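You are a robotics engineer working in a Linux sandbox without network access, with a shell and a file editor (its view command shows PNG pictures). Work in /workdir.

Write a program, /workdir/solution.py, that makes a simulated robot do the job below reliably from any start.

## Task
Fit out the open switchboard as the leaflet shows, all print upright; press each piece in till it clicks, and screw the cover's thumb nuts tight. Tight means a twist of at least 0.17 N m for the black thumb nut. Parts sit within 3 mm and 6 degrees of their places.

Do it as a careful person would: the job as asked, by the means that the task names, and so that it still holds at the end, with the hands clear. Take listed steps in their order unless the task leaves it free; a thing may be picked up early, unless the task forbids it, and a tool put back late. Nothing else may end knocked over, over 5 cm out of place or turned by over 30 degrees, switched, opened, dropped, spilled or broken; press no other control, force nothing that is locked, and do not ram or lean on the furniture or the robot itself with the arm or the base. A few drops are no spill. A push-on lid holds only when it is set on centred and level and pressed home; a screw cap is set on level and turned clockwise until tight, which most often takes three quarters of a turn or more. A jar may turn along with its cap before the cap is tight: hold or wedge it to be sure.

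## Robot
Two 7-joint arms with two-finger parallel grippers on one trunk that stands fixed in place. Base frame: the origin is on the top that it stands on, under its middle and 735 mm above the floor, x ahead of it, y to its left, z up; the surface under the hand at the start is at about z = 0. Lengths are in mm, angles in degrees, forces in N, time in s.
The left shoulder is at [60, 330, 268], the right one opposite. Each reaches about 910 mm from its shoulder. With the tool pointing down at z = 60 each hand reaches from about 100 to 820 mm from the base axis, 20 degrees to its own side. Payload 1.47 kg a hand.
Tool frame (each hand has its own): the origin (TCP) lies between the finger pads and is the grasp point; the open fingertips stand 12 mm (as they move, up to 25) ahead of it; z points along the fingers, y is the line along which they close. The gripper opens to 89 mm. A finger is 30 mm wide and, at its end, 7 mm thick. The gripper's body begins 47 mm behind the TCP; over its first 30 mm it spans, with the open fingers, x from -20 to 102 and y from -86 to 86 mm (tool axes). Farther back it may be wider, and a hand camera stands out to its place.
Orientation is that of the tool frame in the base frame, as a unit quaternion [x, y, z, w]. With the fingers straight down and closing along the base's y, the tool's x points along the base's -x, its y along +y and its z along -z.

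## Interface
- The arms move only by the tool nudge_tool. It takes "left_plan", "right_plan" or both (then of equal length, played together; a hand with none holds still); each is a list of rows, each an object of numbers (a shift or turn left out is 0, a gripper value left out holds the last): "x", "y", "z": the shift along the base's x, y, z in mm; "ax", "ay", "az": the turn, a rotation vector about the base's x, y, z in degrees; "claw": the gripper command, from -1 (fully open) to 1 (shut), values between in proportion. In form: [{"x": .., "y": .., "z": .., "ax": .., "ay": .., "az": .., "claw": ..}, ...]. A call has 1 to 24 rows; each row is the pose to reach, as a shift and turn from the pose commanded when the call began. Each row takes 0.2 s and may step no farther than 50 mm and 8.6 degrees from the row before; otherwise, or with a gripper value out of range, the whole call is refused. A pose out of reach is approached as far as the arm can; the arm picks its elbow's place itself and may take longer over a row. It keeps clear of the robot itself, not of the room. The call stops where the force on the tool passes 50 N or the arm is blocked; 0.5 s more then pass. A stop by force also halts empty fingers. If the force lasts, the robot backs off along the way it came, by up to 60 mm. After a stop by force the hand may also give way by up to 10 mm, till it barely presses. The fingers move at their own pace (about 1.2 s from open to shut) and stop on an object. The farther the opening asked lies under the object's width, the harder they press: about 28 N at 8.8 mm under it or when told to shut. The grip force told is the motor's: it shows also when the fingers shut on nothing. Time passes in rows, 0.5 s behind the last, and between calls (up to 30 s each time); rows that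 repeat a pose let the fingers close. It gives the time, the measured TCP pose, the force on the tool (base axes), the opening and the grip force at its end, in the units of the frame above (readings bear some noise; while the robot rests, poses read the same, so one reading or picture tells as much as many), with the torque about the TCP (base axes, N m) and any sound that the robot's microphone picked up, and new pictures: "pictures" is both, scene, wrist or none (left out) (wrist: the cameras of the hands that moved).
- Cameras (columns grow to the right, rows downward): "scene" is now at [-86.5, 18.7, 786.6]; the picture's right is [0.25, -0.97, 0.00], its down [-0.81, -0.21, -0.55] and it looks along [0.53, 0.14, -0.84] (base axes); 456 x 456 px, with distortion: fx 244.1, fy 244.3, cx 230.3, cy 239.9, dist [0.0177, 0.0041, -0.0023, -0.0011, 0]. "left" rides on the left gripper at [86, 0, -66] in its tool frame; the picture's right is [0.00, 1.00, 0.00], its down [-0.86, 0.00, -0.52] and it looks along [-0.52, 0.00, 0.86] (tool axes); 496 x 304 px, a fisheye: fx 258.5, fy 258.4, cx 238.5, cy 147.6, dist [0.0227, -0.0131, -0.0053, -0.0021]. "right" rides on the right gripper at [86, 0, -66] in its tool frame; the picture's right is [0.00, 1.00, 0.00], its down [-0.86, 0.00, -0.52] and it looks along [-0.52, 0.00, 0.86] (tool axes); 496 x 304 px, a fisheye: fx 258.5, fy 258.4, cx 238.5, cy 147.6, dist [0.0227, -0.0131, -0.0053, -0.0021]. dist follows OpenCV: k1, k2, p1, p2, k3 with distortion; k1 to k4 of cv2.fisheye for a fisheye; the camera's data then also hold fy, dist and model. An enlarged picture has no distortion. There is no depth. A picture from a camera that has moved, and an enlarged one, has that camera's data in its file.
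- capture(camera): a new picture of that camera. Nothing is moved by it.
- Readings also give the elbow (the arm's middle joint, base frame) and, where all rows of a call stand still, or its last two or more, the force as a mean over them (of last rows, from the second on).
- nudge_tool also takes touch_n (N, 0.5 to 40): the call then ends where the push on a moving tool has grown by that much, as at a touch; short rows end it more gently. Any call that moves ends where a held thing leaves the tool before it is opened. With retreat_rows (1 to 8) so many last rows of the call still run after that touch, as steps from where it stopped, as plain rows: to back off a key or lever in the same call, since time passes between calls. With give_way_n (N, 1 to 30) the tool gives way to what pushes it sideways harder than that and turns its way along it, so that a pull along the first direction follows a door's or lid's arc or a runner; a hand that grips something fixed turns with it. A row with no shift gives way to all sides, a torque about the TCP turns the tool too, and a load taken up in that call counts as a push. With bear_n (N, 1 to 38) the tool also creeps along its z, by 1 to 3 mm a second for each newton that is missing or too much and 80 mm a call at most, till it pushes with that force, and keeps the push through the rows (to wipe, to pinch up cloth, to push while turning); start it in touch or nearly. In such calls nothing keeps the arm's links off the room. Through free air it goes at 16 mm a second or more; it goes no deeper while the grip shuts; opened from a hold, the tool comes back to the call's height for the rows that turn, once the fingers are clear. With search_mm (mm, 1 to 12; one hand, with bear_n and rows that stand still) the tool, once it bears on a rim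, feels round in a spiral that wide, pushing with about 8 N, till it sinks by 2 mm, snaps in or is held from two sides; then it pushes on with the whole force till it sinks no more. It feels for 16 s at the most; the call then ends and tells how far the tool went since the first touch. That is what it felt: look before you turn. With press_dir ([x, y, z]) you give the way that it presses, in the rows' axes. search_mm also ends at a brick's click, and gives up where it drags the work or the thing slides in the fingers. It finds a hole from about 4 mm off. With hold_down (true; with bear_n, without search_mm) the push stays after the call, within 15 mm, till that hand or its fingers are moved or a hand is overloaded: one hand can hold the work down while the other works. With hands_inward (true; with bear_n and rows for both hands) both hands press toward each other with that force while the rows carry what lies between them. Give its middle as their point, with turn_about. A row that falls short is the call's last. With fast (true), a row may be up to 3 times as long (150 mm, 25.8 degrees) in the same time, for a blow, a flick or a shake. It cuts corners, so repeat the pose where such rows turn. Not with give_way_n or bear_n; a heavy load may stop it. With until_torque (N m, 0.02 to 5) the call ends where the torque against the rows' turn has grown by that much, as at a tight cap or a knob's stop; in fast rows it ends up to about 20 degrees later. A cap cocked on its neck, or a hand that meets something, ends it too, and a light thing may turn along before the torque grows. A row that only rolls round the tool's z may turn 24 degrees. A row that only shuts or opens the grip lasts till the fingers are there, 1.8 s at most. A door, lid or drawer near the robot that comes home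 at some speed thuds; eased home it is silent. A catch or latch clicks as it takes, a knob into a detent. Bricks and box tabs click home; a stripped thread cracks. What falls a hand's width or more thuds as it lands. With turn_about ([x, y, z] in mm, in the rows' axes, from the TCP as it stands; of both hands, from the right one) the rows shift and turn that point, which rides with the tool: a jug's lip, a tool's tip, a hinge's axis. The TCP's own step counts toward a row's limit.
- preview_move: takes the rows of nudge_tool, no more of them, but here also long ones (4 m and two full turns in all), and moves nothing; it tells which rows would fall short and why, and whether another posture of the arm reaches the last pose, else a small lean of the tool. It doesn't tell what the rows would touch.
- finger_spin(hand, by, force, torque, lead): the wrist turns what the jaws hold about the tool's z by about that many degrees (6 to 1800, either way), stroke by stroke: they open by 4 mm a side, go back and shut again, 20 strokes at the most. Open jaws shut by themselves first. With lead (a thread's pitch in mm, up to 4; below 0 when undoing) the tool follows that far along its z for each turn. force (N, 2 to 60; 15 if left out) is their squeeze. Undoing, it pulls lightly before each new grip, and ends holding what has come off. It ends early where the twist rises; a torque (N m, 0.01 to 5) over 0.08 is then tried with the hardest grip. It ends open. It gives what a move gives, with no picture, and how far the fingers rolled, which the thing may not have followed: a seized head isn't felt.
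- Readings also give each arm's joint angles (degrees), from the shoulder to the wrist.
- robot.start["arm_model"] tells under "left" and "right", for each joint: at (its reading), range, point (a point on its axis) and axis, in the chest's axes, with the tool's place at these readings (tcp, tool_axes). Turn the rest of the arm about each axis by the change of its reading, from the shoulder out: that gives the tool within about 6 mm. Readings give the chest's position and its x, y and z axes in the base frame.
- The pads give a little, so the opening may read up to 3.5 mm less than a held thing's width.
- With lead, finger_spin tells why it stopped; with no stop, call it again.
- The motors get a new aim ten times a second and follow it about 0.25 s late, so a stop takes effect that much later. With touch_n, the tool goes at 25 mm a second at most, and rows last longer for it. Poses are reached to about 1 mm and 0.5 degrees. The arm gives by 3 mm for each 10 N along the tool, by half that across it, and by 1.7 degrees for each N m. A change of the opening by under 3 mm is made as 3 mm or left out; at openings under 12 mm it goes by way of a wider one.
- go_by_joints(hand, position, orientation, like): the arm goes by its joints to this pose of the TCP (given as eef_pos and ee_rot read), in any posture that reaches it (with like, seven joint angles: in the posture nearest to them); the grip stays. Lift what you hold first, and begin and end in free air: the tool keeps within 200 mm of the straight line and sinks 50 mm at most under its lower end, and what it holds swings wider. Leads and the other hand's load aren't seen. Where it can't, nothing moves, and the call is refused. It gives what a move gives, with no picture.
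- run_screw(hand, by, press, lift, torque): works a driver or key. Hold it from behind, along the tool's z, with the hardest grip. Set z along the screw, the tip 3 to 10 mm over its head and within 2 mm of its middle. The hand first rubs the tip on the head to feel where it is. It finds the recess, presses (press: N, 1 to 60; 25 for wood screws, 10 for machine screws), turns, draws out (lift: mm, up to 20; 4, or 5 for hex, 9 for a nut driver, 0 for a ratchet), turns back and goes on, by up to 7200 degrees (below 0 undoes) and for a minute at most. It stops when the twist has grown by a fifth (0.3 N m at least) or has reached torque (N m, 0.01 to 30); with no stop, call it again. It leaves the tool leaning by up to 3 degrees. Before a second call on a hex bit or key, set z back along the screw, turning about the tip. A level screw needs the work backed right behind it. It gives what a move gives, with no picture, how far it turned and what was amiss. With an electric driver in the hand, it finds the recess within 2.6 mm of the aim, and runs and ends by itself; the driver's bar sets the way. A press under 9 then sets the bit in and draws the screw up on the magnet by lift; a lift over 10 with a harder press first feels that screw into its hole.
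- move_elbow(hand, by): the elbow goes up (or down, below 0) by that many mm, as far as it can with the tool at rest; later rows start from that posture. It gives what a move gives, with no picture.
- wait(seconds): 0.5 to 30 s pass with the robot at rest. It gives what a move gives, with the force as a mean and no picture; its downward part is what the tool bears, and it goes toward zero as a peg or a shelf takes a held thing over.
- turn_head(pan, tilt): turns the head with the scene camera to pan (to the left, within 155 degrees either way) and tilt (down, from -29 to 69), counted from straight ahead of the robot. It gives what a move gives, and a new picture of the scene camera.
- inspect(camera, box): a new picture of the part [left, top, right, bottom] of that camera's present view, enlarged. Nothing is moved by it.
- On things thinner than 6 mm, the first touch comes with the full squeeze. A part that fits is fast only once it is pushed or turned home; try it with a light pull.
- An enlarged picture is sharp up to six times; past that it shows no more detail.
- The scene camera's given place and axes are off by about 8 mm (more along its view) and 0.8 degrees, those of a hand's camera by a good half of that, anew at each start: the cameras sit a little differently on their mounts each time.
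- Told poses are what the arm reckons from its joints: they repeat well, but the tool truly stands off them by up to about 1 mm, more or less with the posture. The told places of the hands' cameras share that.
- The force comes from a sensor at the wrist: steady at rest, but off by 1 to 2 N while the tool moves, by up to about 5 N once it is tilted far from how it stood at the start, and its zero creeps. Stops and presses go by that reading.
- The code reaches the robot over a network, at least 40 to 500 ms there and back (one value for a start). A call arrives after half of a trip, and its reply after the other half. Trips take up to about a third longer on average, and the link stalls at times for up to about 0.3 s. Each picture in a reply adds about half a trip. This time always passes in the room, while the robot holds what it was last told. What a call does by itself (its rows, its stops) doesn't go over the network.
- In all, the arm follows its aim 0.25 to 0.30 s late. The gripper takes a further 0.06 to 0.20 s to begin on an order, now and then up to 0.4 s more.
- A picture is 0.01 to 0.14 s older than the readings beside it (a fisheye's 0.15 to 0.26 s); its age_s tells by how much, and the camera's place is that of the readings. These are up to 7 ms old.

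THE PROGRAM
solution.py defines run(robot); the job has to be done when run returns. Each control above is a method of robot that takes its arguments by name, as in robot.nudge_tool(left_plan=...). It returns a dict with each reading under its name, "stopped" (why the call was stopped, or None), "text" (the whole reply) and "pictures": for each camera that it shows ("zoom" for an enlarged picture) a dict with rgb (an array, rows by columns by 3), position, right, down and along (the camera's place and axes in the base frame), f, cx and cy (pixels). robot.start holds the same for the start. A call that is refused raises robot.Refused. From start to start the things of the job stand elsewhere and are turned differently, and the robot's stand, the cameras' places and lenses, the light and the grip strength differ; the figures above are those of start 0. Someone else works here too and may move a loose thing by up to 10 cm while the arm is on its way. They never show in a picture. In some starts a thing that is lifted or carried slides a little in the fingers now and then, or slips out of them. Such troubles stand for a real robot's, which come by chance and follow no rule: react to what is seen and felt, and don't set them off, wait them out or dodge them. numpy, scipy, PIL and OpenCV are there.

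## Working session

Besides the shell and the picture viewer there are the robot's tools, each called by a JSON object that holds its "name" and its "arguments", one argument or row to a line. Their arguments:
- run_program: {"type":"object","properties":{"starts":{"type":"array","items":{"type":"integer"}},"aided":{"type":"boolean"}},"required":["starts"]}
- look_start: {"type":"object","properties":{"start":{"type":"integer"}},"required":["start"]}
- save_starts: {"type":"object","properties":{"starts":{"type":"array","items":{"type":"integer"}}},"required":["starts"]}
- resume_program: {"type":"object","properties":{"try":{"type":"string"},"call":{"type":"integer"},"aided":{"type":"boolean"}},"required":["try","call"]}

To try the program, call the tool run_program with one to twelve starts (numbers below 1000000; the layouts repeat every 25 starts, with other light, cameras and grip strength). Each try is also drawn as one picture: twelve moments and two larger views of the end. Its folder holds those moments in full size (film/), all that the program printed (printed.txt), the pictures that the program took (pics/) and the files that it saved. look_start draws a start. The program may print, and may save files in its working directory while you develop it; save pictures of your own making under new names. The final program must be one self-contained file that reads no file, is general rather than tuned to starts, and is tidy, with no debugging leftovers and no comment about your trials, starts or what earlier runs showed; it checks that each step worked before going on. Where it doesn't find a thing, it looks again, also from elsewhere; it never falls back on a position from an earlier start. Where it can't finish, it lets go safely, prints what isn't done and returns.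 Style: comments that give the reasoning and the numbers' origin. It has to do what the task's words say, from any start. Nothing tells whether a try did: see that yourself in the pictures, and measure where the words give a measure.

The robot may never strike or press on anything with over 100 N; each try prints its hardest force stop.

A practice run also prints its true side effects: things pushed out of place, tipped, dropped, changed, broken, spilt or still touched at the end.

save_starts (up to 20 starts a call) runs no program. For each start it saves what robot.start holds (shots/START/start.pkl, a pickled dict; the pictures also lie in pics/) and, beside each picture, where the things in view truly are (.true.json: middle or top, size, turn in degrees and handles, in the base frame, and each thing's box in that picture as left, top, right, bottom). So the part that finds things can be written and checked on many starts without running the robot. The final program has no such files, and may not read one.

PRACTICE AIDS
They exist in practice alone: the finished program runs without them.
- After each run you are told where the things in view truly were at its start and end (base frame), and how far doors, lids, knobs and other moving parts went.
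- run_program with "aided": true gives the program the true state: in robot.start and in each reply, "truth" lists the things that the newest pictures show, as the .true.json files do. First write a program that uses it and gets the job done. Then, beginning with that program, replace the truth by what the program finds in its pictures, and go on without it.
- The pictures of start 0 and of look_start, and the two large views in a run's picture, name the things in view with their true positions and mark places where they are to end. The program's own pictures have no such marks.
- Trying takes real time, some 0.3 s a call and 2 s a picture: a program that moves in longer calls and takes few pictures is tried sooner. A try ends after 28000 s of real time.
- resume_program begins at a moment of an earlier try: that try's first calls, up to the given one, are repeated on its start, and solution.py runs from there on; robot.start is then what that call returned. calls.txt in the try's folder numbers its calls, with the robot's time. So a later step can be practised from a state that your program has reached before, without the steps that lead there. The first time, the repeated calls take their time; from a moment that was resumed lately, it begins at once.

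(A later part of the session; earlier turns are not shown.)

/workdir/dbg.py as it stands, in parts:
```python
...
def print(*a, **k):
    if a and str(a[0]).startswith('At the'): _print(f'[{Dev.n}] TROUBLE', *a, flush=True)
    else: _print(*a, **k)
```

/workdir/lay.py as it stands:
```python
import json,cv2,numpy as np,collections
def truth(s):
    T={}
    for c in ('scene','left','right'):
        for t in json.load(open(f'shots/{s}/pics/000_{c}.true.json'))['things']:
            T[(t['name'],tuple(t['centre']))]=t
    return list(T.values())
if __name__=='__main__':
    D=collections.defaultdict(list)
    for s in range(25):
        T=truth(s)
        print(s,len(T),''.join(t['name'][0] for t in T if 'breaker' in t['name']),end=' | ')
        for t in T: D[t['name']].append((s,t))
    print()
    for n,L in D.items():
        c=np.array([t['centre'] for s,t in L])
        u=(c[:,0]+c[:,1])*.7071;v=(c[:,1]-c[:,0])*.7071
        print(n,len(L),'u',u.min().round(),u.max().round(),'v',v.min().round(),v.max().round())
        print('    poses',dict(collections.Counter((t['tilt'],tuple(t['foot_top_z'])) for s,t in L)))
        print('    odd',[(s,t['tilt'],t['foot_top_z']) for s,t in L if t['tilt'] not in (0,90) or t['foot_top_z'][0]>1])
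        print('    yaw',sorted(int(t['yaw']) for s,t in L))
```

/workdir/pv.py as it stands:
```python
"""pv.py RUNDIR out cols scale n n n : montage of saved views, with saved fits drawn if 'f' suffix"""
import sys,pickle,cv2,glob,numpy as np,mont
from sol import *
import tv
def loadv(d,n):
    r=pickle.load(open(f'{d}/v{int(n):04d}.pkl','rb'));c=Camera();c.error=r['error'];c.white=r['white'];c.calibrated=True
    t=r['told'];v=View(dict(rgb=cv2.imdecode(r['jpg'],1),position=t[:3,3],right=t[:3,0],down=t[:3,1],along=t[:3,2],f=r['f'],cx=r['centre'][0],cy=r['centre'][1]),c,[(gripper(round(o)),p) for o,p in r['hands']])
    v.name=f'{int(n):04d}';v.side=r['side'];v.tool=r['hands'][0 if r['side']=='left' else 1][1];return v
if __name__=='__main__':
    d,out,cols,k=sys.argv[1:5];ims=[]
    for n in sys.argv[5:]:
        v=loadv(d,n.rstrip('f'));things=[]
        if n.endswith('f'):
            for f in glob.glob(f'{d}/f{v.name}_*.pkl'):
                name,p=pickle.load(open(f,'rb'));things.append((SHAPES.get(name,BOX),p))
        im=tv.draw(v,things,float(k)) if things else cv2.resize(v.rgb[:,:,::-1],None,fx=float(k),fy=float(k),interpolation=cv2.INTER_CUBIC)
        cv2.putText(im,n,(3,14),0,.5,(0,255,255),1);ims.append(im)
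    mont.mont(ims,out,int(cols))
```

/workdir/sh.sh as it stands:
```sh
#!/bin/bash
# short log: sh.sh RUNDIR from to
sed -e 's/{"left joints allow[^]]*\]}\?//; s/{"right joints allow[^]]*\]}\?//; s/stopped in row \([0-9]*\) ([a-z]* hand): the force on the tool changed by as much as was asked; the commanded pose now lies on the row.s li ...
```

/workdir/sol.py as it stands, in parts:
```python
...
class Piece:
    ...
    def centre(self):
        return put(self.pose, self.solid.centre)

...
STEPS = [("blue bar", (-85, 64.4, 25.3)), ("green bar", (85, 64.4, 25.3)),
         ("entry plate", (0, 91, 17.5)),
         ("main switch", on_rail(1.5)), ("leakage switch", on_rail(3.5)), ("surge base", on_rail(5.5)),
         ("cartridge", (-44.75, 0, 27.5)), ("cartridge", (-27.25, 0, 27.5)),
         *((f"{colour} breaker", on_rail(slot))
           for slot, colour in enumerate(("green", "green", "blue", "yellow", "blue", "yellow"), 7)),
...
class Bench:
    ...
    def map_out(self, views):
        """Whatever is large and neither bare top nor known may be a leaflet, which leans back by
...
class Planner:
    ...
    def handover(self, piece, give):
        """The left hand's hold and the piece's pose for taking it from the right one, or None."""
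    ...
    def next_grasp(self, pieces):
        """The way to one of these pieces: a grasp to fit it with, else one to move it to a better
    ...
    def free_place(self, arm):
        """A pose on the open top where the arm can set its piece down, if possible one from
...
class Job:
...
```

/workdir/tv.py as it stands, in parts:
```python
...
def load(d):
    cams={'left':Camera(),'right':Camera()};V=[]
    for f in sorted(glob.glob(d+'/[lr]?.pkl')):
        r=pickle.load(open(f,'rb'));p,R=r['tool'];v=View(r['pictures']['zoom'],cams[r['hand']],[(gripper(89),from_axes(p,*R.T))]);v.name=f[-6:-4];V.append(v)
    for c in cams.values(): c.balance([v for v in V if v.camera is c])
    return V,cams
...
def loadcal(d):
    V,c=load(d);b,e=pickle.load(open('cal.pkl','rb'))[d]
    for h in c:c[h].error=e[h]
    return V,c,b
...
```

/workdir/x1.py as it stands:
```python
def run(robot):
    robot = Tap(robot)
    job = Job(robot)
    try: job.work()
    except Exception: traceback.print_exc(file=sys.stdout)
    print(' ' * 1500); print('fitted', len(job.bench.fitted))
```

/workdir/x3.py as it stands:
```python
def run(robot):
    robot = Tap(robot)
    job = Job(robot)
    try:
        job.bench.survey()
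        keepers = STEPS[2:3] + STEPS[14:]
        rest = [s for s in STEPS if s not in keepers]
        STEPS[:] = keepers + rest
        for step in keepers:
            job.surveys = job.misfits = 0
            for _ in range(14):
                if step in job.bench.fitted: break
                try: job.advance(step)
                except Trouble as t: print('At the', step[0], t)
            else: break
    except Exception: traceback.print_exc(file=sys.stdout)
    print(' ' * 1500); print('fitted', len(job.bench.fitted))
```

```bash
cd /workdir && cat > t14.py <<'E'
from tv import *
class R: pass
for s in map(int,sys.argv[1:]):
    rb=R(); rb.start=pickle.load(open(f'shots/{s}/start.pkl','rb'))
    job=Job(rb); b=job.bench; pl=job.planner
    V,c,b.box=loadcal(f'runs/012_start{s}' if s<12 else 'runs/011_start19')
    b.loose=[Piece(k,p) for k,p in pickle.load(open(f'v/found{s}.pkl','rb'))]
    b.map_out(V);out=[];T=time.time()
    for step in STEPS:
      kind=step[0]
      for _ in range(5):
        t=time.time()
        ps=[p for p in b.loose if p.kind==kind]
        try:
            g=pl.next_grasp(ps);p=g.piece;b.loose.remove(p)
            if p in ps and (g.hold.turn is not None or g.arm.side=='right' and pl.handover(p,g.hold)):
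                if g.score<.9 or time.time()-t>3: out.append(f'{kind} {g.arm.side[0]} s{g.score:.1f} {time.time()-t:.0f}s')
                break
            g.arm.piece,g.arm.hold=p,g.hold
            try: f=pl.free_place(g.arm)
            finally: g.arm.piece=None
            out.append(f'MOVE {p.kind}{"" if p in ps else " for "+kind} {g.arm.side[0]} s{g.score:.1f} {p.centre[:2].round()}->{f[:2,3].round()} {time.time()-t:.0f}s')
            p.pose=f;b.loose.append(p)
        except Trouble as e:
            out.append(f'TROUBLE {e} {ps[0].centre.round()}')
            if ps[0] in b.loose: b.loose.remove(ps[0])
            break
      b.fitted.append(step)
    print('==',s,f'{time.time()-T:.0f}s','; '.join(out),flush=True)
E
(python3 t14.py 0 1 2 3 4 5 > /tmp/a.txt 2>&1 &) ; python3 t14.py 6 7 8 9 10 11 19; sleep 5; cat /tmp/a.txt
```

```text
== 6 28s MOVE green bar l s1.3 [565. 222.]->[339.  67.] 1s; cartridge r s0.6 1s; MOVE green breaker r s2.0 [263. 251.]->[324.  48.] 1s; MOVE yellow breaker r s1.7 [306. 335.]->[372.  72.] 1s; MOVE nut l s1.6 [710. 417.]->[372.  72.] 4s; MOVE blank l s1.1 [501. 160.]->[384.  72.] 6s; MOVE blank l s0.2 [629. 547.]->[384.  72.] 3s
== 7 7s MOVE blue bar l s1.3 [686. 225.]->[372.  83.] 0s; MOVE green bar l s1.3 [595. 147.]->[372.  83.] 0s; MOVE cartridge l s1.6 [558. 190.]->[275.  48.] 1s; MOVE blank l s2.0 [614. 248.]->[384.  72.] 2s
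== 8 9s blue bar r s0.8 0s; MOVE green bar l s1.3 [636. 178.]->[540. 155.] 0s; MOVE green breaker r s2.0 [257. 245.]->[372.  24.] 0s; MOVE yellow breaker r s2.0 [298. 297.]->[372.  24.] 1s; MOVE yellow breaker l s1.5 [382. 244.]->[396.  48.] 0s; MOVE nut l s1.6 [714. 365.]->[396.  48.] 3s; MOVE blank l s2.0 [601. 283.]->[384.  72.] 1s
== 9 12s MOVE green bar l s1.2 [622. 266.]->[420. -13.] 0s; MOVE entry plate l s1.4 [828. 358.]->[420. -24.] 2s; cartridge r s0.3 1s; MOVE yellow breaker l s2.0 [330. 295.]->[372.  72.] 0s; MOVE nut l s1.6 [708. 243.]->[372.  72.] 3s
== 10 7s MOVE green bar l s1.3 [655. 279.]->[252. 131.] 0s; MOVE entry plate l s0.9 [792. 289.]->[252. 144.] 2s; cartridge r s0.7 0s; MOVE green breaker r s2.0 [284. 228.]->[348.  48.] 0s; MOVE yellow breaker r s2.0 [301. 296.]->[372.  72.] 0s; MOVE nut l s1.0 [320. 394.]->[372.  72.] 1s; MOVE blank l s2.0 [751. 426.]->[384.  72.] 1s
== 11 15s MOVE blue breaker for blue bar l s1.9 [422. 143.]->[300. -96.] 3s; MOVE blue breaker for blue bar l s2.0 [532.  94.]->[732. 336.] 2s; MOVE green bar for blue bar l s1.3 [565. 154.]->[ 228. -157.] 2s; MOVE yellow breaker for blue bar l s2.0 [391. 117.]->[564. 144.] 1s; MOVE yellow breaker for blue bar l s2.0 [564. 144.]->[564. 144.] 1s; green bar r s0.8 0s; cartridge r s0.5 0s; MOVE green breaker r s2.0 [284. 199.]->[348.  72.] 0s; MOVE blank r s1.6 [ 20. 138.]->[372.  72.] 3s; TROUBLE there is no room to take the blank [614. 542.   8.]
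== 19 9s blue bar r s0.8 0s; MOVE entry plate l s1.0 [777. 307.]->[564. 185.] 1s; MOVE main switch l s0.8 [376.  55.]->[601. 168.] 4s; MOVE green breaker r s2.0 [304. 219.]->[324.  48.] 0s; MOVE nut l s1.0 [821. 389.]->[372.  72.] 1s; MOVE blank l s2.0 [623. 265.]->[384.  72.] 1s
== 0 21s green bar r s0.3 0s; cartridge r s0.4 1s; MOVE green breaker r s2.0 [292. 224.]->[324.  48.] 1s; MOVE blue breaker l s1.6 [379. 240.]->[372.  72.] 1s; MOVE yellow breaker r s1.9 [312. 314.]->[372.  72.] 1s; MOVE nut l s1.0 [820. 368.]->[372.  72.] 3s; MOVE blank l s1.1 [714. 389.]->[384.  72.] 3s
== 1 6s MOVE blue bar l s1.3 [698. 231.]->[492.  83.] 0s; MOVE green breaker r s2.0 [261. 227.]->[372.  24.] 0s; MOVE blank l s2.0 [644. 286.]->[384.  72.] 1s
== 2 4s MOVE blue bar l s1.3 [625. 242.]->[387.  19.] 1s; MOVE green breaker r s2.0 [256. 223.]->[372.  48.] 0s; MOVE yellow breaker r s2.0 [260. 302.]->[372.  72.] 0s; MOVE blank l s2.0 [627. 154.]->[384.  72.] 1s
== 3 3s MOVE blue bar l s0.5 [634. 294.]->[324. -13.] 0s; MOVE green bar l s0.9 [545. 244.]->[324. -13.] 0s; MOVE green breaker r s2.0 [267. 226.]->[348.  48.] 0s; MOVE blue breaker l s1.9 [427. 194.]->[372.  72.] 0s; MOVE blank r s1.6 [ 19. 140.]->[372.  72.] 1s
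== 4 3s MOVE blue bar l s1.3 [615. 151.]->[300. -85.] 0s; MOVE green bar l s1.3 [671. 252.]->[300. -85.] 0s; MOVE blank l s0.3 [839. 380.]->[372.  72.] 1s
== 5 15s MOVE green bar l s1.3 [644. 342.]->[ 276. -109.] 0s; MOVE cartridge l s2.0 [665. 279.]->[371.   0.] 1s; MOVE green breaker r s2.0 [280. 218.]->[396.  24.] 0s; MOVE yellow breaker r s2.0 [308. 259.]->[372.  72.] 0s; MOVE nut r s-1.1 [335. 352.]->[372.  72.] 7s; MOVE blank l s1.6 [709. 434.]->[384.  72.] 1s
```

{"name": "run_program", "arguments": {
  "starts": [1,3,4,8]
}}

```text
start 1: the program ran to its end; ended at 335 s after 155 calls; force stops 0; side effects: db nut1 is still touched; picture: runs/021_start1/film.png
truly, at the start (base frame, mm): grey front cover middle [758.0, 568.0, 11.0], turned 135.0 degrees; cable entry plate middle [694.0, 367.0, 17.0], turned -64.0 degrees; red main switch middle [377.0, -45.0, 18.0], turned -33.0 degrees; black leakage switch middle [334.0, 71.0, 18.0], turned 60.0 degrees; surge protector base middle [170.0, 117.0, 18.0], turned -117.0 degrees; orange surge cartridge middle [277.0, -10.0, 7.0], turned 85.0 degrees; orange surge cartridge middle [191.0, 284.0, 7.0], turned 67.0 degrees; green circuit breaker middle [450.0, 11.0, 38.0], turned 48.0 degrees; green circuit breaker middle [261.0, 229.0, 38.0], turned 37.0 degrees; blue circuit breaker middle [497.0, 166.0, 38.0], turned 48.0 degrees; yellow circuit breaker middle [375.0, 141.0, 38.0], turned 43.0 degrees; blue circuit breaker middle [437.0, 154.0, 38.0], turned 56.0 degrees; yellow circuit breaker middle [328.0, 241.0, 38.0], turned 26.0 degrees; blue neutral bar middle [699.0, 233.0, 5.0], turned 34.0 degrees; green earth bar middle [570.0, 173.0, 5.0], turned -75.0 degrees; black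 thumb nut middle [731.0, 401.0, 9.0], turned -169.0 degrees
truly, at the end (base frame, mm): grey front cover middle [509.0, 368.0, 64.0], turned 45.0 degrees; cable entry plate middle [444.0, 432.0, 35.0], turned 45.0 degrees; red main switch middle [377.0, -45.0, 18.0], turned -33.0 degrees; black leakage switch middle [334.0, 71.0, 18.0], turned 60.0 degrees; surge protector base middle [170.0, 117.0, 18.0], turned -117.0 degrees; orange surge cartridge middle [277.0, -10.0, 7.0], turned 85.0 degrees; orange surge cartridge middle [191.0, 284.0, 7.0], turned 67.0 degrees; green circuit breaker middle [450.0, 11.0, 38.0], turned 48.0 degrees; green circuit breaker middle [261.0, 229.0, 38.0], turned 37.0 degrees; blue circuit breaker middle [497.0, 166.0, 38.0], turned 48.0 degrees; yellow circuit breaker middle [375.0, 141.0, 38.0], turned 43.0 degrees; blue circuit breaker middle [437.0, 154.0, 38.0], turned 56.0 degrees; yellow circuit breaker middle [328.0, 241.0, 38.0], turned 26.0 degrees; blue neutral bar middle [699.0, 233.0, 5.0], turned 34.0 degrees; green earth bar middle [570.0, 173.0, 5.0], turned -75.0 degrees; black thumb nut middle [731.0, 401.0, 9.0], turned -169.0 degrees
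nut there is no place to set the nut down
[149] PUTDOWN
[150]    sight nut 0.85 col 0.92 tool on piece [ 0.2 -0.6 -0.5] [-0.1 38.  -0. ]
[150] TROUBLE At the nut there is no place to set the nut down
[150] PUTDOWN
[151]    sight nut 0.86 col 0.92 tool on piece [ 0.2 -0.6 -0.6] [-0.2 38.  -0. ]
[151] TROUBLE At the nut there is no place to set the nut down
[151] PUTDOWN
[152]    sight nut 0.86 col 0.92 tool on piece [ 0.2 -0.6 -0.6] [-0.2 38.  -0. ]
[152] TROUBLE At the nut there is no place to set the nut down
[152] PUTDOWN
[153]    sight nut 0.86 col 0.92 tool on piece [ 0.2 -0.6 -0.6] [-0.2 38.  -0. ]
[153] TROUBLE At the nut there is no place to set the nut down
[153] PUTDOWN
[154]    sight nut 0.86 col 0.92 tool on piece [ 0.3 -0.6 -1.1] [-0.2 39.  -0. ]
[154] TROUBLE At the nut there is no place to set the nut down
[154] PUTDOWN
[155]    sight nut 0.84 col 0.92 tool on piece [ 0.3 -0.6 -1.1] [-0.2 39.3 -0. ]
[155] TROUBLE At the nut there is no place to set the nut down
                                                                                                                                                                                                                                                                                                                                                                                                                                                                                                                                                                                                                                                                                                                                                                                                                                                                                                                                                                                                                                                                                                                                                                                                                                                                                                                                                                                                                                                                  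                                                                                          
fitted 2

start 3: the program ran to its end; ended at 275 s after 146 calls; force stops 0; side effects: db nut0 is still touched; picture: runs/021_start3/film.png
truly, at the start (base frame, mm): grey front cover middle [743.0, 614.0, 11.0], turned 138.0 degrees; cable entry plate middle [726.0, 403.0, 17.0], turned 175.0 degrees; red main switch middle [563.0, 148.0, 18.0], turned -17.0 degrees; black leakage switch middle [320.0, 58.0, 18.0], turned -123.0 degrees; surge protector base middle [151.0, 121.0, 18.0], turned -131.0 degrees; orange surge cartridge middle [317.0, -109.0, 7.0], turned -118.0 degrees; orange surge cartridge middle [403.0, -12.0, 7.0], turned 97.0 degrees; green circuit breaker middle [429.0, 19.0, 38.0], turned 45.0 degrees; green circuit breaker middle [267.0, 225.0, 38.0], turned 46.0 degrees; blue circuit breaker middle [463.0, 60.0, 38.0], turned 35.0 degrees; yellow circuit breaker middle [513.0, 77.0, 38.0], turned 36.0 degrees; blue circuit breaker middle [428.0, 193.0, 38.0], turned 61.0 degrees; yellow circuit breaker middle [392.0, 147.0, 38.0], turned 24.0 degrees; blue neutral bar middle [635.0, 293.0, 5.0], turned 4.0 degrees; green earth bar middle [546.0, 243.0, 5.0], turned 34.0 degrees; black thumb nut middle [723.0, 233.0, 9.0], turned -101.0 degrees
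truly, at the end (base frame, mm): grey front cover middle [508.0, 368.0, 64.0], turned 45.0 degrees; cable entry plate middle [444.0, 432.0, 35.0], turned 45.0 degrees; red main switch middle [563.0, 148.0, 18.0], turned -17.0 degrees; black leakage switch middle [320.0, 58.0, 18.0], turned -123.0 degrees; surge protector base middle [151.0, 121.0, 18.0], turned -131.0 degrees; orange surge cartridge middle [317.0, -109.0, 7.0], turned -118.0 degrees; orange surge cartridge middle [403.0, -12.0, 7.0], turned 97.0 degrees; green circuit breaker middle [429.0, 19.0, 38.0], turned 45.0 degrees; green circuit breaker middle [267.0, 225.0, 38.0], turned 46.0 degrees; blue circuit breaker middle [463.0, 60.0, 38.0], turned 35.0 degrees; yellow circuit breaker middle [513.0, 77.0, 38.0], turned 36.0 degrees; blue circuit breaker middle [428.0, 193.0, 38.0], turned 61.0 degrees; yellow circuit breaker middle [392.0, 147.0, 38.0], turned 24.0 degrees; blue neutral bar middle [635.0, 293.0, 5.0], turned 4.0 degrees; green earth bar middle [546.0, 243.0, 5.0], turned 34.0 degrees; black thumb nut middle [374.0, 297.0, 108.0], turned 172.0 degrees
nut there is no place to set the nut down
[140] PUTDOWN
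[141]    sight nut 0.76 col 0.93 tool on piece [-0.3  0.   0.5] [ 0.3 36.8  0. ]
[141] TROUBLE At the nut there is no place to set the nut down
[141] PUTDOWN
[142]    sight nut 0.77 col 0.93 tool on piece [-0.3  0.   0.5] [ 0.3 36.8  0. ]
[142] TROUBLE At the nut there is no place to set the nut down
[142] PUTDOWN
[143]    sight nut 0.78 col 0.93 tool on piece [-0.3 -0.   0.5] [ 0.3 36.7  0. ]
[143] TROUBLE At the nut there is no place to set the nut down
[143] PUTDOWN
[144]    sight nut 0.79 col 0.93 tool on piece [-0.3 -0.   0.3] [ 0.3 36.7  0. ]
[144] TROUBLE At the nut there is no place to set the nut down
[144] PUTDOWN
[145]    sight nut 0.77 col 0.93 tool on piece [-0.3 -0.1  0.6] [ 0.3 36.8  0. ]
[145] TROUBLE At the nut there is no place to set the nut down
[145] PUTDOWN
[146]    sight nut 0.78 col 0.93 tool on piece [-0.3  0.   0.7] [ 0.4 36.8  0. ]
[146] TROUBLE At the nut there is no place to set the nut down
                                                                                                                                                                                                                                                                                                                                                                                                                                                                                                                                                                                                                                                                                                                                                                                                                                                                                                                                                                                                                                                                                                                                                                                                                                                                                                                                                                                                                                                                                                                          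                                  
fitted 2

start 4: the program ran to its end; ended at 123 s after 67 calls; force stops 0; side effects: db entry is still touched; picture: runs/021_start4/film.png
truly, at the start (base frame, mm): grey front cover middle [738.0, 613.0, 11.0], turned 132.0 degrees; cable entry plate middle [739.0, 375.0, 17.0], turned -149.0 degrees; red main switch middle [292.0, 113.0, 38.0], turned 58.0 degrees; black leakage switch middle [330.0, 13.0, 18.0], turned -44.0 degrees; surge protector base middle [202.0, 331.0, 18.0], turned 165.0 degrees; orange surge cartridge middle [410.0, -50.0, 7.0], turned 58.0 degrees; orange surge cartridge middle [510.0, 172.0, 7.0], turned 67.0 degrees; green circuit breaker middle [419.0, 32.0, 38.0], turned 48.0 degrees; green circuit breaker middle [315.0, 197.0, 38.0], turned 53.0 degrees; blue circuit breaker middle [496.0, 77.0, 38.0], turned 82.0 degrees; yellow circuit breaker middle [380.0, 125.0, 38.0], turned 45.0 degrees; blue circuit breaker middle [431.0, 147.0, 38.0], turned 59.0 degrees; yellow circuit breaker middle [323.0, 374.0, 38.0], turned 59.0 degrees; blue neutral bar middle [615.0, 152.0, 5.0], turned -136.0 degrees; green earth bar middle [671.0, 253.0, 5.0], turned 59.0 degrees; black thumb nut middle [514.0, 585.0, 9.0], turned 176.0 degrees
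truly, at the end (base frame, mm): grey front cover middle [738.0, 613.0, 11.0], turned 132.0 degrees; cable entry plate middle [229.0, -168.0, 114.0], turned 0.0 degrees; red main switch middle [292.0, 113.0, 38.0], turned 58.0 degrees; black leakage switch middle [330.0, 13.0, 18.0], turned -44.0 degrees; surge protector base middle [202.0, 331.0, 18.0], turned 165.0 degrees; orange surge cartridge middle [410.0, -50.0, 7.0], turned 58.0 degrees; orange surge cartridge middle [510.0, 172.0, 7.0], turned 67.0 degrees; green circuit breaker middle [419.0, 32.0, 38.0], turned 48.0 degrees; green circuit breaker middle [315.0, 197.0, 38.0], turned 53.0 degrees; blue circuit breaker middle [496.0, 77.0, 38.0], turned 82.0 degrees; yellow circuit breaker middle [380.0, 125.0, 38.0], turned 45.0 degrees; blue circuit breaker middle [431.0, 147.0, 38.0], turned 59.0 degrees; yellow circuit breaker middle [323.0, 374.0, 38.0], turned 59.0 degrees; blue neutral bar middle [615.0, 152.0, 5.0], turned -136.0 degrees; black thumb nut middle [514.0, 585.0, 9.0], turned 176.0 degrees; white blanking piece middle [211.0, 163.0, 9.0], turned 67.0 degrees
[-0.2  2.4  0.1]
[62] TROUBLE At the entry plate there is no place to set the entry plate down
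[62] PUTDOWN
[63]    sight entry plate 0.79 col 0.88 tool on piece [ 0.8 -0.4 -1.3] [-0.2  2.4  0.1]
[63] TROUBLE At the entry plate there is no place to set the entry plate down
[63] PUTDOWN
[64]    sight entry plate 0.80 col 0.87 tool on piece [ 0.9 -0.4 -1.6] [-0.2  2.3  0. ]
[64] TROUBLE At the entry plate there is no place to set the entry plate down
[64] PUTDOWN
[65]    sight entry plate 0.80 col 0.88 tool on piece [ 0.9 -0.4 -1.6] [-0.3  2.3  0. ]
[65] TROUBLE At the entry plate there is no place to set the entry plate down
[65] PUTDOWN
[66]    sight entry plate 0.79 col 0.88 tool on piece [ 0.2 -0.3  0.3] [-0.3  3.  -0.1]
[66] TROUBLE At the entry plate there is no place to set the entry plate down
[66] PUTDOWN
[67]    sight entry plate 0.78 col 0.88 tool on piece [ 0.6 -0.4 -0.8] [-0.3  2.6  0. ]
[67] TROUBLE At the entry plate there is no place to set the entry plate down
                                                                                                                                                                                                                                                                                                                                                                                                                                                                                                                                                                                                                                                                                                                                                                                                                                                                                                                                                                                                                                                                                                                                                                                                                                                                                                                                                                                                                                                                                                                                                            
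fitted 0

start 8: the program ran to its end; ended at 165 s after 93 calls; force stops 0; side effects: db nut1 is still touched; picture: runs/021_start8/film.png
truly, at the start (base frame, mm): grey front cover middle [784.0, 589.0, 11.0], turned 135.0 degrees; cable entry plate middle [701.0, 272.0, 17.0], turned 34.0 degrees; red main switch middle [377.0, 39.0, 38.0], turned 25.0 degrees; black leakage switch middle [244.0, 73.0, 18.0], turned 68.0 degrees; surge protector base middle [145.0, 199.0, 18.0], turned -64.0 degrees; orange surge cartridge middle [302.0, -57.0, 7.0], turned -67.0 degrees; orange surge cartridge middle [393.0, -70.0, 7.0], turned -110.0 degrees; green circuit breaker middle [459.0, 40.0, 38.0], turned 44.0 degrees; green circuit breaker middle [258.0, 245.0, 38.0], turned 43.0 degrees; blue circuit breaker middle [478.0, 81.0, 38.0], turned 37.0 degrees; yellow circuit breaker middle [383.0, 244.0, 39.0], turned 52.0 degrees; blue circuit breaker middle [384.0, 141.0, 38.0], turned 44.0 degrees; yellow circuit breaker middle [299.0, 297.0, 38.0], turned 48.0 degrees; blue neutral bar middle [552.0, 176.0, 5.0], turned 128.0 degrees; green earth bar middle [638.0, 179.0, 5.0], turned -128.0 degrees; black thumb nut middle [423.0, 174.0, 9.0], turned -47.0 degrees
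truly, at the end (base frame, mm): grey front cover middle [840.0, 539.0, 11.0], turned 134.0 degrees; cable entry plate middle [444.0, 432.0, 35.0], turned 45.0 degrees; red main switch middle [377.0, 39.0, 38.0], turned 25.0 degrees; black leakage switch middle [244.0, 73.0, 18.0], turned 68.0 degrees; surge protector base middle [145.0, 199.0, 18.0], turned -64.0 degrees; orange surge cartridge middle [302.0, -57.0, 7.0], turned -67.0 degrees; orange surge cartridge middle [393.0, -70.0, 7.0], turned -110.0 degrees; green circuit breaker middle [459.0, 40.0, 38.0], turned 44.0 degrees; green circuit breaker middle [258.0, 245.0, 38.0], turned 43.0 degrees; blue circuit breaker middle [478.0, 81.0, 38.0], turned 37.0 degrees; yellow circuit breaker middle [383.0, 244.0, 39.0], turned 52.0 degrees; blue circuit breaker middle [384.0, 141.0, 38.0], turned 44.0 degrees; yellow circuit breaker middle [299.0, 297.0, 38.0], turned 48.0 degrees; blue neutral bar middle [552.0, 176.0, 5.0], turned 128.0 degrees; green earth bar middle [638.0, 179.0, 5.0], turned -128.0 degrees; black thumb nut middle [423.0, 174.0, 9.0], turned -47.0 degrees
the cover there is no place to set the nut down
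[87] PUTDOWN
[88]    sight nut 0.85 col 0.62 tool on piece [ 1.8 -0.2  0.2] [ 0.1 39.5 -0. ]
[88] TROUBLE At the cover there is no place to set the nut down
[88] PUTDOWN
[89]    sight nut 0.85 col 0.81 tool on piece [ 1.8 -0.3  0.1] [ 0.1 39.4 -0. ]
[89] TROUBLE At the cover there is no place to set the nut down
[89] PUTDOWN
[90]    sight nut 0.85 col 0.90 tool on piece [ 1.8 -0.3  0.1] [ 0.1 39.5 -0. ]
[90] TROUBLE At the cover there is no place to set the nut down
[90] PUTDOWN
[91]    sight nut 0.85 col 0.66 tool on piece [ 1.8 -0.3  0.1] [ 0.1 39.4 -0. ]
[91] TROUBLE At the cover there is no place to set the nut down
[91] PUTDOWN
[92]    sight nut 0.85 col 0.93 tool on piece [ 1.8 -0.3  0.2] [ 0.2 39.4 -0. ]
[92] TROUBLE At the cover there is no place to set the nut down
[92] PUTDOWN
[93]    sight nut 0.85 col 0.78 tool on piece [ 1.8 -0.3  0.2] [ 0.2 39.5 -0. ]
[93] TROUBLE At the cover there is no place to set the nut down
                                                                                                                                                                                                                                                                                                                                                                                                                                                                                                                                                                                                                                                                                                                                                                                                                                                                                                                                                                                                                                                                                                                                                                                                                                                                                                                                                                                                                                                                                                                  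                                          
fitted 1
```

```bash
cd /workdir && ./sh.sh runs/021_start3 39 135 200 | grep -v 'go_by_'
```

```text
[39] box [508.7 368.8   0. ] [ 0.   0.  44.9] [(array([2.1, 4.2, 3.3]), array([0.2, 1. , 6. ])), (array([ 3.1, -3.7,  2.2]), array([4.2, 0.7, 1. ]))]
[39] search 19s missing [] cover [743. 615.  11.] [0 0 1] 1.08; cartridge [ 317. -108.    7.] [1 0 0] 0.05; cartridge [403. -11.   7.] [-1  0  0] 0.01; blue bar [634. 294.   5.] [0 1 0] 0.08; nut [722
[39] PICK entry plate left [725.3 404.3  17.1] score 2.00 merit 1.00 w 9 o 23 z [ -0.   0. -10.]
[41]   t85 nudge_ l {'open': 23.0} [725.5 404.3 134. ] [ 178.5 -128.   134. ] F [-0.3, -0.1, 0.6] o 23.7 g 0.0  
[43]   t90 nudge_ l {'touch_n': 8} [724.7 405.3  34.3] [ 178.7 -126.7   34.3] F [0.0, 0.1, -0.1] o 23.7 g 0.1  
[43]       miss [-0.2  0.1 -0.2] [-0.1  0.3 -0.1]
[44]   t91 nudge_ l {'open': 0.0} [724.7 405.3  34.3] [ 178.7 -126.7   34.3] F [0.3, 0.3, 0.4] o 10.0 g 27.6  
[45]   t93 nudge_ l  [724.5 405.  135.2] [ 178.3 -126.8  135.2] F [0.0, -0.1, -0.3] o 10.0 g 28.0  
[45] INSERT entry plate real 208 cpu 23
[47]    sight entry plate 0.84 col 0.89 tool on piece [0.5 0.3 1.9] [ 0.1  0.  -0.2]
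[47]    fit aim box 0.65 shift [ 0.4  0.  -0.4] turn [0.  0.  0.1]
[48]   t100 nudge_ l {'touch_n': 8} [444.4 433.2  88.4] [-0.  91.  88.4] F [0.0, 0.1, 0.1] o 10.0 g 28.0  
[48]       miss [ 0.4 -0.1 -0.3] [ 0.2 -0.2 -0.2]
[49]    sight entry plate 0.81 col 0.89 tool on piece [-0.6  0.3  2.2] [-0.2 -6.6 -0.3]
[49]    fit aim box 0.68 shift [0.3 0.1 0. ] turn [ 0.  -0.   0.1]
[50]   t101 nudge_ l {'touch_n': 8} [443.1 432.6  88.7] [-1.4 91.5 88.7] F [-0.2, 0.1, 0.2] o 10.0 g 28.1  
[50]       miss [-0.2  0.1  0.4] [-0.1 -0.   0.2]
[51]   t103 nudge_ l {'touch_n': 5} [443.5 432.2  82.8] [-1.4 91.  82.8] F [-0.6, -0.5, 1.1] o 10.0 g 27.6 stopped in row 1 (left hand): TOUCH 
[51]       miss [ 0.2 -0.3 35.5] [-0.2  0.1  0.2]
[52]   t118 nudge_ l {'bear_n': 8, 'search_mm': 2} [442.5 430.7  75. ] [-3.1 90.6 75. ] F [0.4, 0.4, 0.1] o 10.0 g 27.7 stopped in row 12 (left hand): it sank and bears again, or is held from two side
[52] TROUBLE At the entry plate the entry plate has met something on its way in
[53]   t119 nudge_ l  [442.7 430.6 132.8] [ -3.1  90.4 132.8] F [0.1, 0.2, 0.1] o 10.0 g 27.7  
[53] INSERT entry plate real 276 cpu 23
[55]    sight entry plate 0.84 col 0.89 tool on piece [-0.9 -0.3  3.5] [-0.  -4.6 -0.3]
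[55]    fit aim box 0.64 shift [ 0.7  0.4 -0.8] turn [0. 0. 0.]
[56]   t124 nudge_ l {'touch_n': 8} [444.  433.   86.8] [-0.5 91.2 86.8] F [-0.1, -0.1, 0.2] o 10.0 g 27.7  
[56]       miss [-0.3 -0.2  0.1] [ 0.1 -0.1  0.3]
[57]    sight entry plate 0.84 col 0.88 tool on piece [-1.6 -0.2  3. ] [  0.2 -10.   -0.3]
[57] TROUBLE At the entry plate the entry plate sits badly in the fingers
[58]   t125 nudge_ l  [443.3 432.9 134.7] [ -1.   91.6 134.7] F [0.0, 0.1, 0.2] o 10.0 g 27.2  
[58] PUTDOWN
[59]    sight entry plate 0.84 col 0.89 tool on piece [-1.1  0.2  3. ] [ 0.1 -9.3 -0.3]
[61]   t133 nudge_ l {'touch_n': 4} [ 225.7 -143.    40.4] [-561.8 -162.4   40.4] F [-0.2, 0.6, 1.2] o 10.0 g 27.7 stopped in row 3 (left hand): TOUCH 
[61]       miss [-0.2  0.8 12.2] [-0.1  0.   0. ]
[62]    sight entry plate 0.83 col 0.86 tool on piece [-1.9 -0.2  3.1] [-0.2 -6.3 -0.4]
[62] TROUBLE At the entry plate something is under the entry plate
[63]   t135 nudge_ l  [ 226.2 -143.3  132.7] [-561.7 -162.9  132.7] F [0.1, -0.1, 0.2] o 10.0 g 27.6  
[63] PUTDOWN
[64]    sight entry plate 0.85 col 0.88 tool on piece [-1.9 -0.2  3.6] [-0.4 -9.2 -0.5]
[66]   t142 nudge_ l {'touch_n': 4} [731.5 310.1  53.6] [ 116.3 -198.9   53.6] F [0.2, -0.1, 1.1] o 10.0 g 27.5 stopped in row 3 (left hand): TOUCH 
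[66]       miss [-0.2 -0.6 26. ] [-0.1 -0.3 -0.1]
[67]    sight entry plate 0.88 col 0.88 tool on piece [-1.1  0.3  3.1] [ 0.1 -7.1 -0.1]
[67] TROUBLE At the entry plate something is under the entry plate
[68]   t144 nudge_ l  [731.6 309.8 132. ] [ 116.1 -199.2  132. ] F [-0.2, 0.3, -0.4] o 10.0 g 27.7  
[68] PUTDOWN
[69]    sight entry plate 0.86 col 0.88 tool on piece [-1.   0.3  3.2] [-0.  -6.  -0.2]
[71]   t152 nudge_ l {'touch_n': 4} [ 251.8 -168.    38.4] [-561.  -198.5   38.4] F [-0.4, 0.8, 1.3] o 10.0 g 28.0 stopped in row 3 (left hand): TOUCH 
[71]       miss [ 0.9 -0.3 10.2] [ 0.  -0.3 -0.4]
[72]    sight entry plate 0.85 col 0.88 tool on piece [-2.  -0.2  2.9] [ -0.3 -10.4  -0.4]
[73]   t153 nudge_ l {'open': 18.0} [ 251.5 -168.1   38.4] [-561.3 -198.4   38.4] F [0.1, 0.2, 0.4] o 18.5 g 0.1  
[74]   t155 nudge_ l  [ 240.2 -167.8  133.4] [-569.1 -190.2  133.4] F [0.1, 0.0, 0.4] o 18.5 g 0.0  
[74] LOOKAROUND [731.7 310.7  30.6]
[84] search 0s missing [] cover [743. 615.  11.] [0 0 1] 1.08; cartridge [ 317. -108.    7.] [1 0 0] 0.05; cartridge [403. -11.   7.] [-1  0  0] 0.01; blue bar [634. 295.   5.] [0 1 0] 0.08; nut [723.
[84] PICK entry plate left [ 252.9 -168.3   17.1] score 2.00 merit 1.00 w 9 o 23 z [  0.   0. -10.]
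[86]   t180 nudge_ l {'open': 23.0} [ 253.  -168.6  133.8] [-560.6 -199.8  133.8] F [0.2, 0.0, 0.4] o 22.4 g 0.1  
[88]   t185 nudge_ l {'touch_n': 8} [ 253.8 -167.1   35.1] [-559.  -199.3   35.1] F [0.2, 0.2, 0.7] o 22.4 g 0.0  
[88]       miss [0.5 0.6 0.6] [-0.1  0.   0.2]
[89]   t187 nudge_ l {'open': 0.0} [ 253.8 -167.2   35.3] [-559.  -199.4   35.3] F [0.2, 0.1, 1.1] o 10.0 g 27.8  
[90]   t188 nudge_ l  [ 252.8 -166.8  133.8] [-559.5 -198.4  133.8] F [0.1, 0.2, 0.2] o 10.0 g 28.0  
[90] INSERT entry plate real 426 cpu 25
[92]    sight entry plate 0.87 col 0.89 tool on piece [-0.4  0.4  1.3] [-0.8  0.3  0. ]
[92]    fit aim box 0.65 shift [ 0.4 -0.1 -0.1] turn [0. 0. 0.]
[93]   t194 nudge_ l {'touch_n': 8} [445.  432.9  89.7] [ 0.2 90.4 89.7] F [0.2, 0.4, 0.4] o 10.0 g 27.8  
[93]       miss [-0.1 -0.9  0.1] [-0.4  0.2  0.1]
[94]    sight entry plate 0.86 col 0.88 tool on piece [-0.9  0.2  2. ] [-1.3  0.3 -0.1]
[94]    fit aim box 0.67 shift [ 0.4  0.4 -0.4] turn [ 0.  -0.   0.1]
[95]   t196 nudge_ l {'touch_n': 8} [446.1 434.4  88.6] [ 2.  90.7 88.6] F [0.0, 0.1, 0.4] o 10.0 g 27.3  
[95]       miss [0.5 0.1 0.1] [-0.2 -0.1 -0.1]
[96]   t197 nudge_ l {'touch_n': 5} [445.6 434.5  87.7] [ 1.7 91.1 87.7] F [-0.8, -0.7, 1.4] o 10.0 g 28.0 stopped in row 1 (left hand): TOUCH 
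[96]       miss [ 0.   0.2 40.2] [-0.3 -0.  -0.1]
[97]   t202 nudge_ l {'bear_n': 8, 'search_mm': 2} [445.2 433.7  52.7] [ 0.9 90.8 52.7] F [-0.1, 0.0, 1.4] o 10.0 g 28.4 stopped in row 12 (left hand): it sank and bears again, or is held from two sid
[98]   t204 nudge_ l {'bear_n': 10, 'give_way_n': 2} [445.3 433.7  52.5] [ 1.  90.8 52.5] F [-1.5, -0.4, 10.7] o 10.0 g 27.8  
[99]   t206 nudge_ l {'bear_n': 20, 'give_way_n': 2} [445.2 433.8  52.4] [ 1.  90.9 52.4] F [-1.3, -0.1, 19.4] o 10.0 g 28.5  
[100]   t209 nudge_ l {'bear_n': 30, 'give_way_n': 2} [445.2 433.7  52.3] [ 0.9 90.8 52.3] F [-2.1, -0.5, 30.1] o 10.0 g 28.4  
[101]   t211 nudge_ l {'bear_n': 36, 'give_way_n': 2} [445.  433.6  52.4] [ 0.7 90.9 52.4] F [-1.2, -0.4, 36.2] o 10.0 g 27.9  
[102]   t213 nudge_ l {'bear_n': 1, 'give_way_n': 1} [443.6 433.5  52.6] [-0.4 91.8 52.6] F [2.5, 0.8, -0.3] o 10.0 g 28.0  
[103]   t216 nudge_ l {'touch_n': 4} [443.8 433.4  57.6] [-0.3 91.6 57.6] F [2.7, 0.9, -1.0] o 10.0 g 28.0  
[103]       miss [ 0.2 -0.1 -1. ] [0. 0. 0.]
[104]   t217 nudge_ l {'touch_n': 5} [443.8 433.4  54.3] [-0.3 91.6 54.3] F [2.8, 0.9, 1.8] o 10.0 g 27.8  
[104]       miss [ 0.2 -0.1  1.7] [0. 0. 0.]
[105]   t218 nudge_ l {'open': 18.0} [442.8 433.1  53.3] [-1.2 92.1 53.3] F [0.1, 0.0, 0.6] o 18.5 g 0.1  
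[106]   t220 nudge_ l  [441.6 432.9 134.1] [ -2.2  92.8 134.1] F [0.3, 0.3, 0.6] o 18.5 g 0.0  
[107]    fit insert entry plate 0.82 shift [-1.9  0.9  4.1] turn [-0.1  1.8 -0.2]
[107] PICK cover left [743. 615.  11.] score 1.80 merit 0.80 w 8 o 22 z [ -0.   0. -10.]
[109]   t224 nudge_ l {'open': 22.0} [656.7 612.5 133.9] [276.9  68.  133.9] F [0.0, 0.5, 0.6] o 22.4 g 0.0  
[111]   t230 nudge_ l {'touch_n': 8} [655.9 613.1  29.4] [276.8  69.   29.4] F [-0.4, 0.1, 2.6] o 22.4 g 0.3  
[111]       miss [0.2 0.1 1. ] [-0.  -0.4 -0.2]
[112]   t231 nudge_ l {'open': 0.0} [656.1 613.4  29.3] [277.1  69.1  29.3] F [0.8, 1.1, 2.8] o 8.1 g 28.0  
[113]   t233 nudge_ l  [654.9 612.2 127.7] [275.4  69.1 127.7] F [0.3, 0.4, -2.0] o 8.1 g 28.1  
[113] INSERT cover real 499 cpu 26
[114]    sight cover 0.85 col 0.90 tool on piece [-0.   1.1 -0.5] [ 0.2 -0.1 -0.3]
[117]    sight cover 0.80 col 0.79 tool on piece [-0.2  0.2 -0.9] [0.2 0.2 0.1]
[117]    fit aim box 0.74 shift [ 0.2  0.2 -0.1] turn [-0.   0.   0.2]
[118]   t239 nudge_ l {'touch_n': 8} [510.7 454.9 103.7] [ 62.2  59.6 103.7] F [0.1, 0.3, -1.6] o 8.1 g 28.2  
[118]       miss [ 0.7 -0.7 -0.7] [ 0.2  0.  -0.5]
[119]    sight cover 0.83 col 0.83 tool on piece [-0.9 -0.2 -0.4] [0.3 0.3 0.1]
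[119]    fit aim box 0.78 shift [0.  0.1 0. ] turn [-0. -0.  0.]
[120]   t241 nudge_ l {'touch_n': 8} [510.3 456.7 104.6] [ 63.2  61.1 104.6] F [0.1, 0.2, -1.6] o 8.1 g 27.9  
[120]       miss [-0.3  0.6  0.7] [0.1 0.  0.1]
[121]   t243 nudge_ l {'touch_n': 5} [510.7 456.   82.1] [63.  60.4 82.1] F [0.3, 0.2, -1.3] o 8.1 g 27.1 stopped in row 1 (left hand): TOUCH 
[121]       miss [ 0.1 -0.1  3.2] [ 0.1  0.  -0. ]
[122]   t245 nudge_ l {'bear_n': 10, 'give_way_n': 2} [511. 456.  82.] [63.2 60.1 82. ] F [-1.7, -0.4, 8.6] o 8.1 g 28.3  
[123]   t247 nudge_ l {'bear_n': 1, 'give_way_n': 1} [509.1 455.8  84. ] [61.7 61.3 84. ] F [0.4, 1.2, -0.5] o 8.1 g 28.1  
[124]   t248 nudge_ l {'open': 17.0} [508.9 455.4  84.5] [61.3 61.2 84.5] F [-0.2, 0.6, 0.0] o 17.6 g 0.1  
[125]   t250 nudge_ l  [509.1 457.7 154.5] [ 63.1  62.7 154.5] F [0.3, 0.4, 0.5] o 17.6 g 0.1  
[126]    fit insert cover 0.70 shift [-0.9  0.6  1.2] turn [0.2 0.2 0.1]
[126] PICK nut left [722.8 235.4   8.5] score 2.00 merit 1.00 w 25 o 39 z [  0.  -0. -10.]
[128]   t258 nudge_ l {'open': 39.0} [722.7 235.3 134.1] [  57.2 -245.6  134.1] F [0.2, 0.0, 0.4] o 38.4 g 0.1  
[130]   t264 nudge_ l {'touch_n': 8} [723.3 234.8  28.7] [  57.3 -246.4   28.7] F [0.0, 0.4, 0.1] o 38.4 g 0.1  
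[130]       miss [0.  0.1 0.2] [-0.2 -0.1 -0. ]
[131]   t266 nudge_ l {'open': 0.0} [723.3 234.7  28.6] [  57.2 -246.5   28.6] F [-0.2, 0.1, 0.6] o 24.8 g 28.4  
[132]   t267 nudge_ l  [723.  235.5 128.1] [  57.5 -245.7  128.1] F [0.3, 0.2, 0.7] o 24.8 g 28.2  
[132] INSERT nut real 541 cpu 27
[134]    sight nut 0.79 col 0.93 tool on piece [-0.2  0.2  0.5] [ 0.1 36.6  0. ]
[134] TROUBLE At the nut the nut sits badly in the fingers
[134] PUTDOWN
[135]    sight nut 0.80 col 0.93 tool on piece [-0.4  0.2  0.6] [ 0.1 36.8  0. ]
[135] TROUBLE At the nut there is no place to set the nut down
[135] PUTDOWN
```

```bash
cd /workdir && sed -i 's/\* 1500/* 2100/' x1.py x3.py && python3 pv.py runs/021_start3 v/a.png 3 1 42 47f 49f 107f 134 134f; python3 -c "
import cv2;a=cv2.imread('v/leaf0.png');print(a.shape)"
```

```text
(1800, 2400, 3)
```

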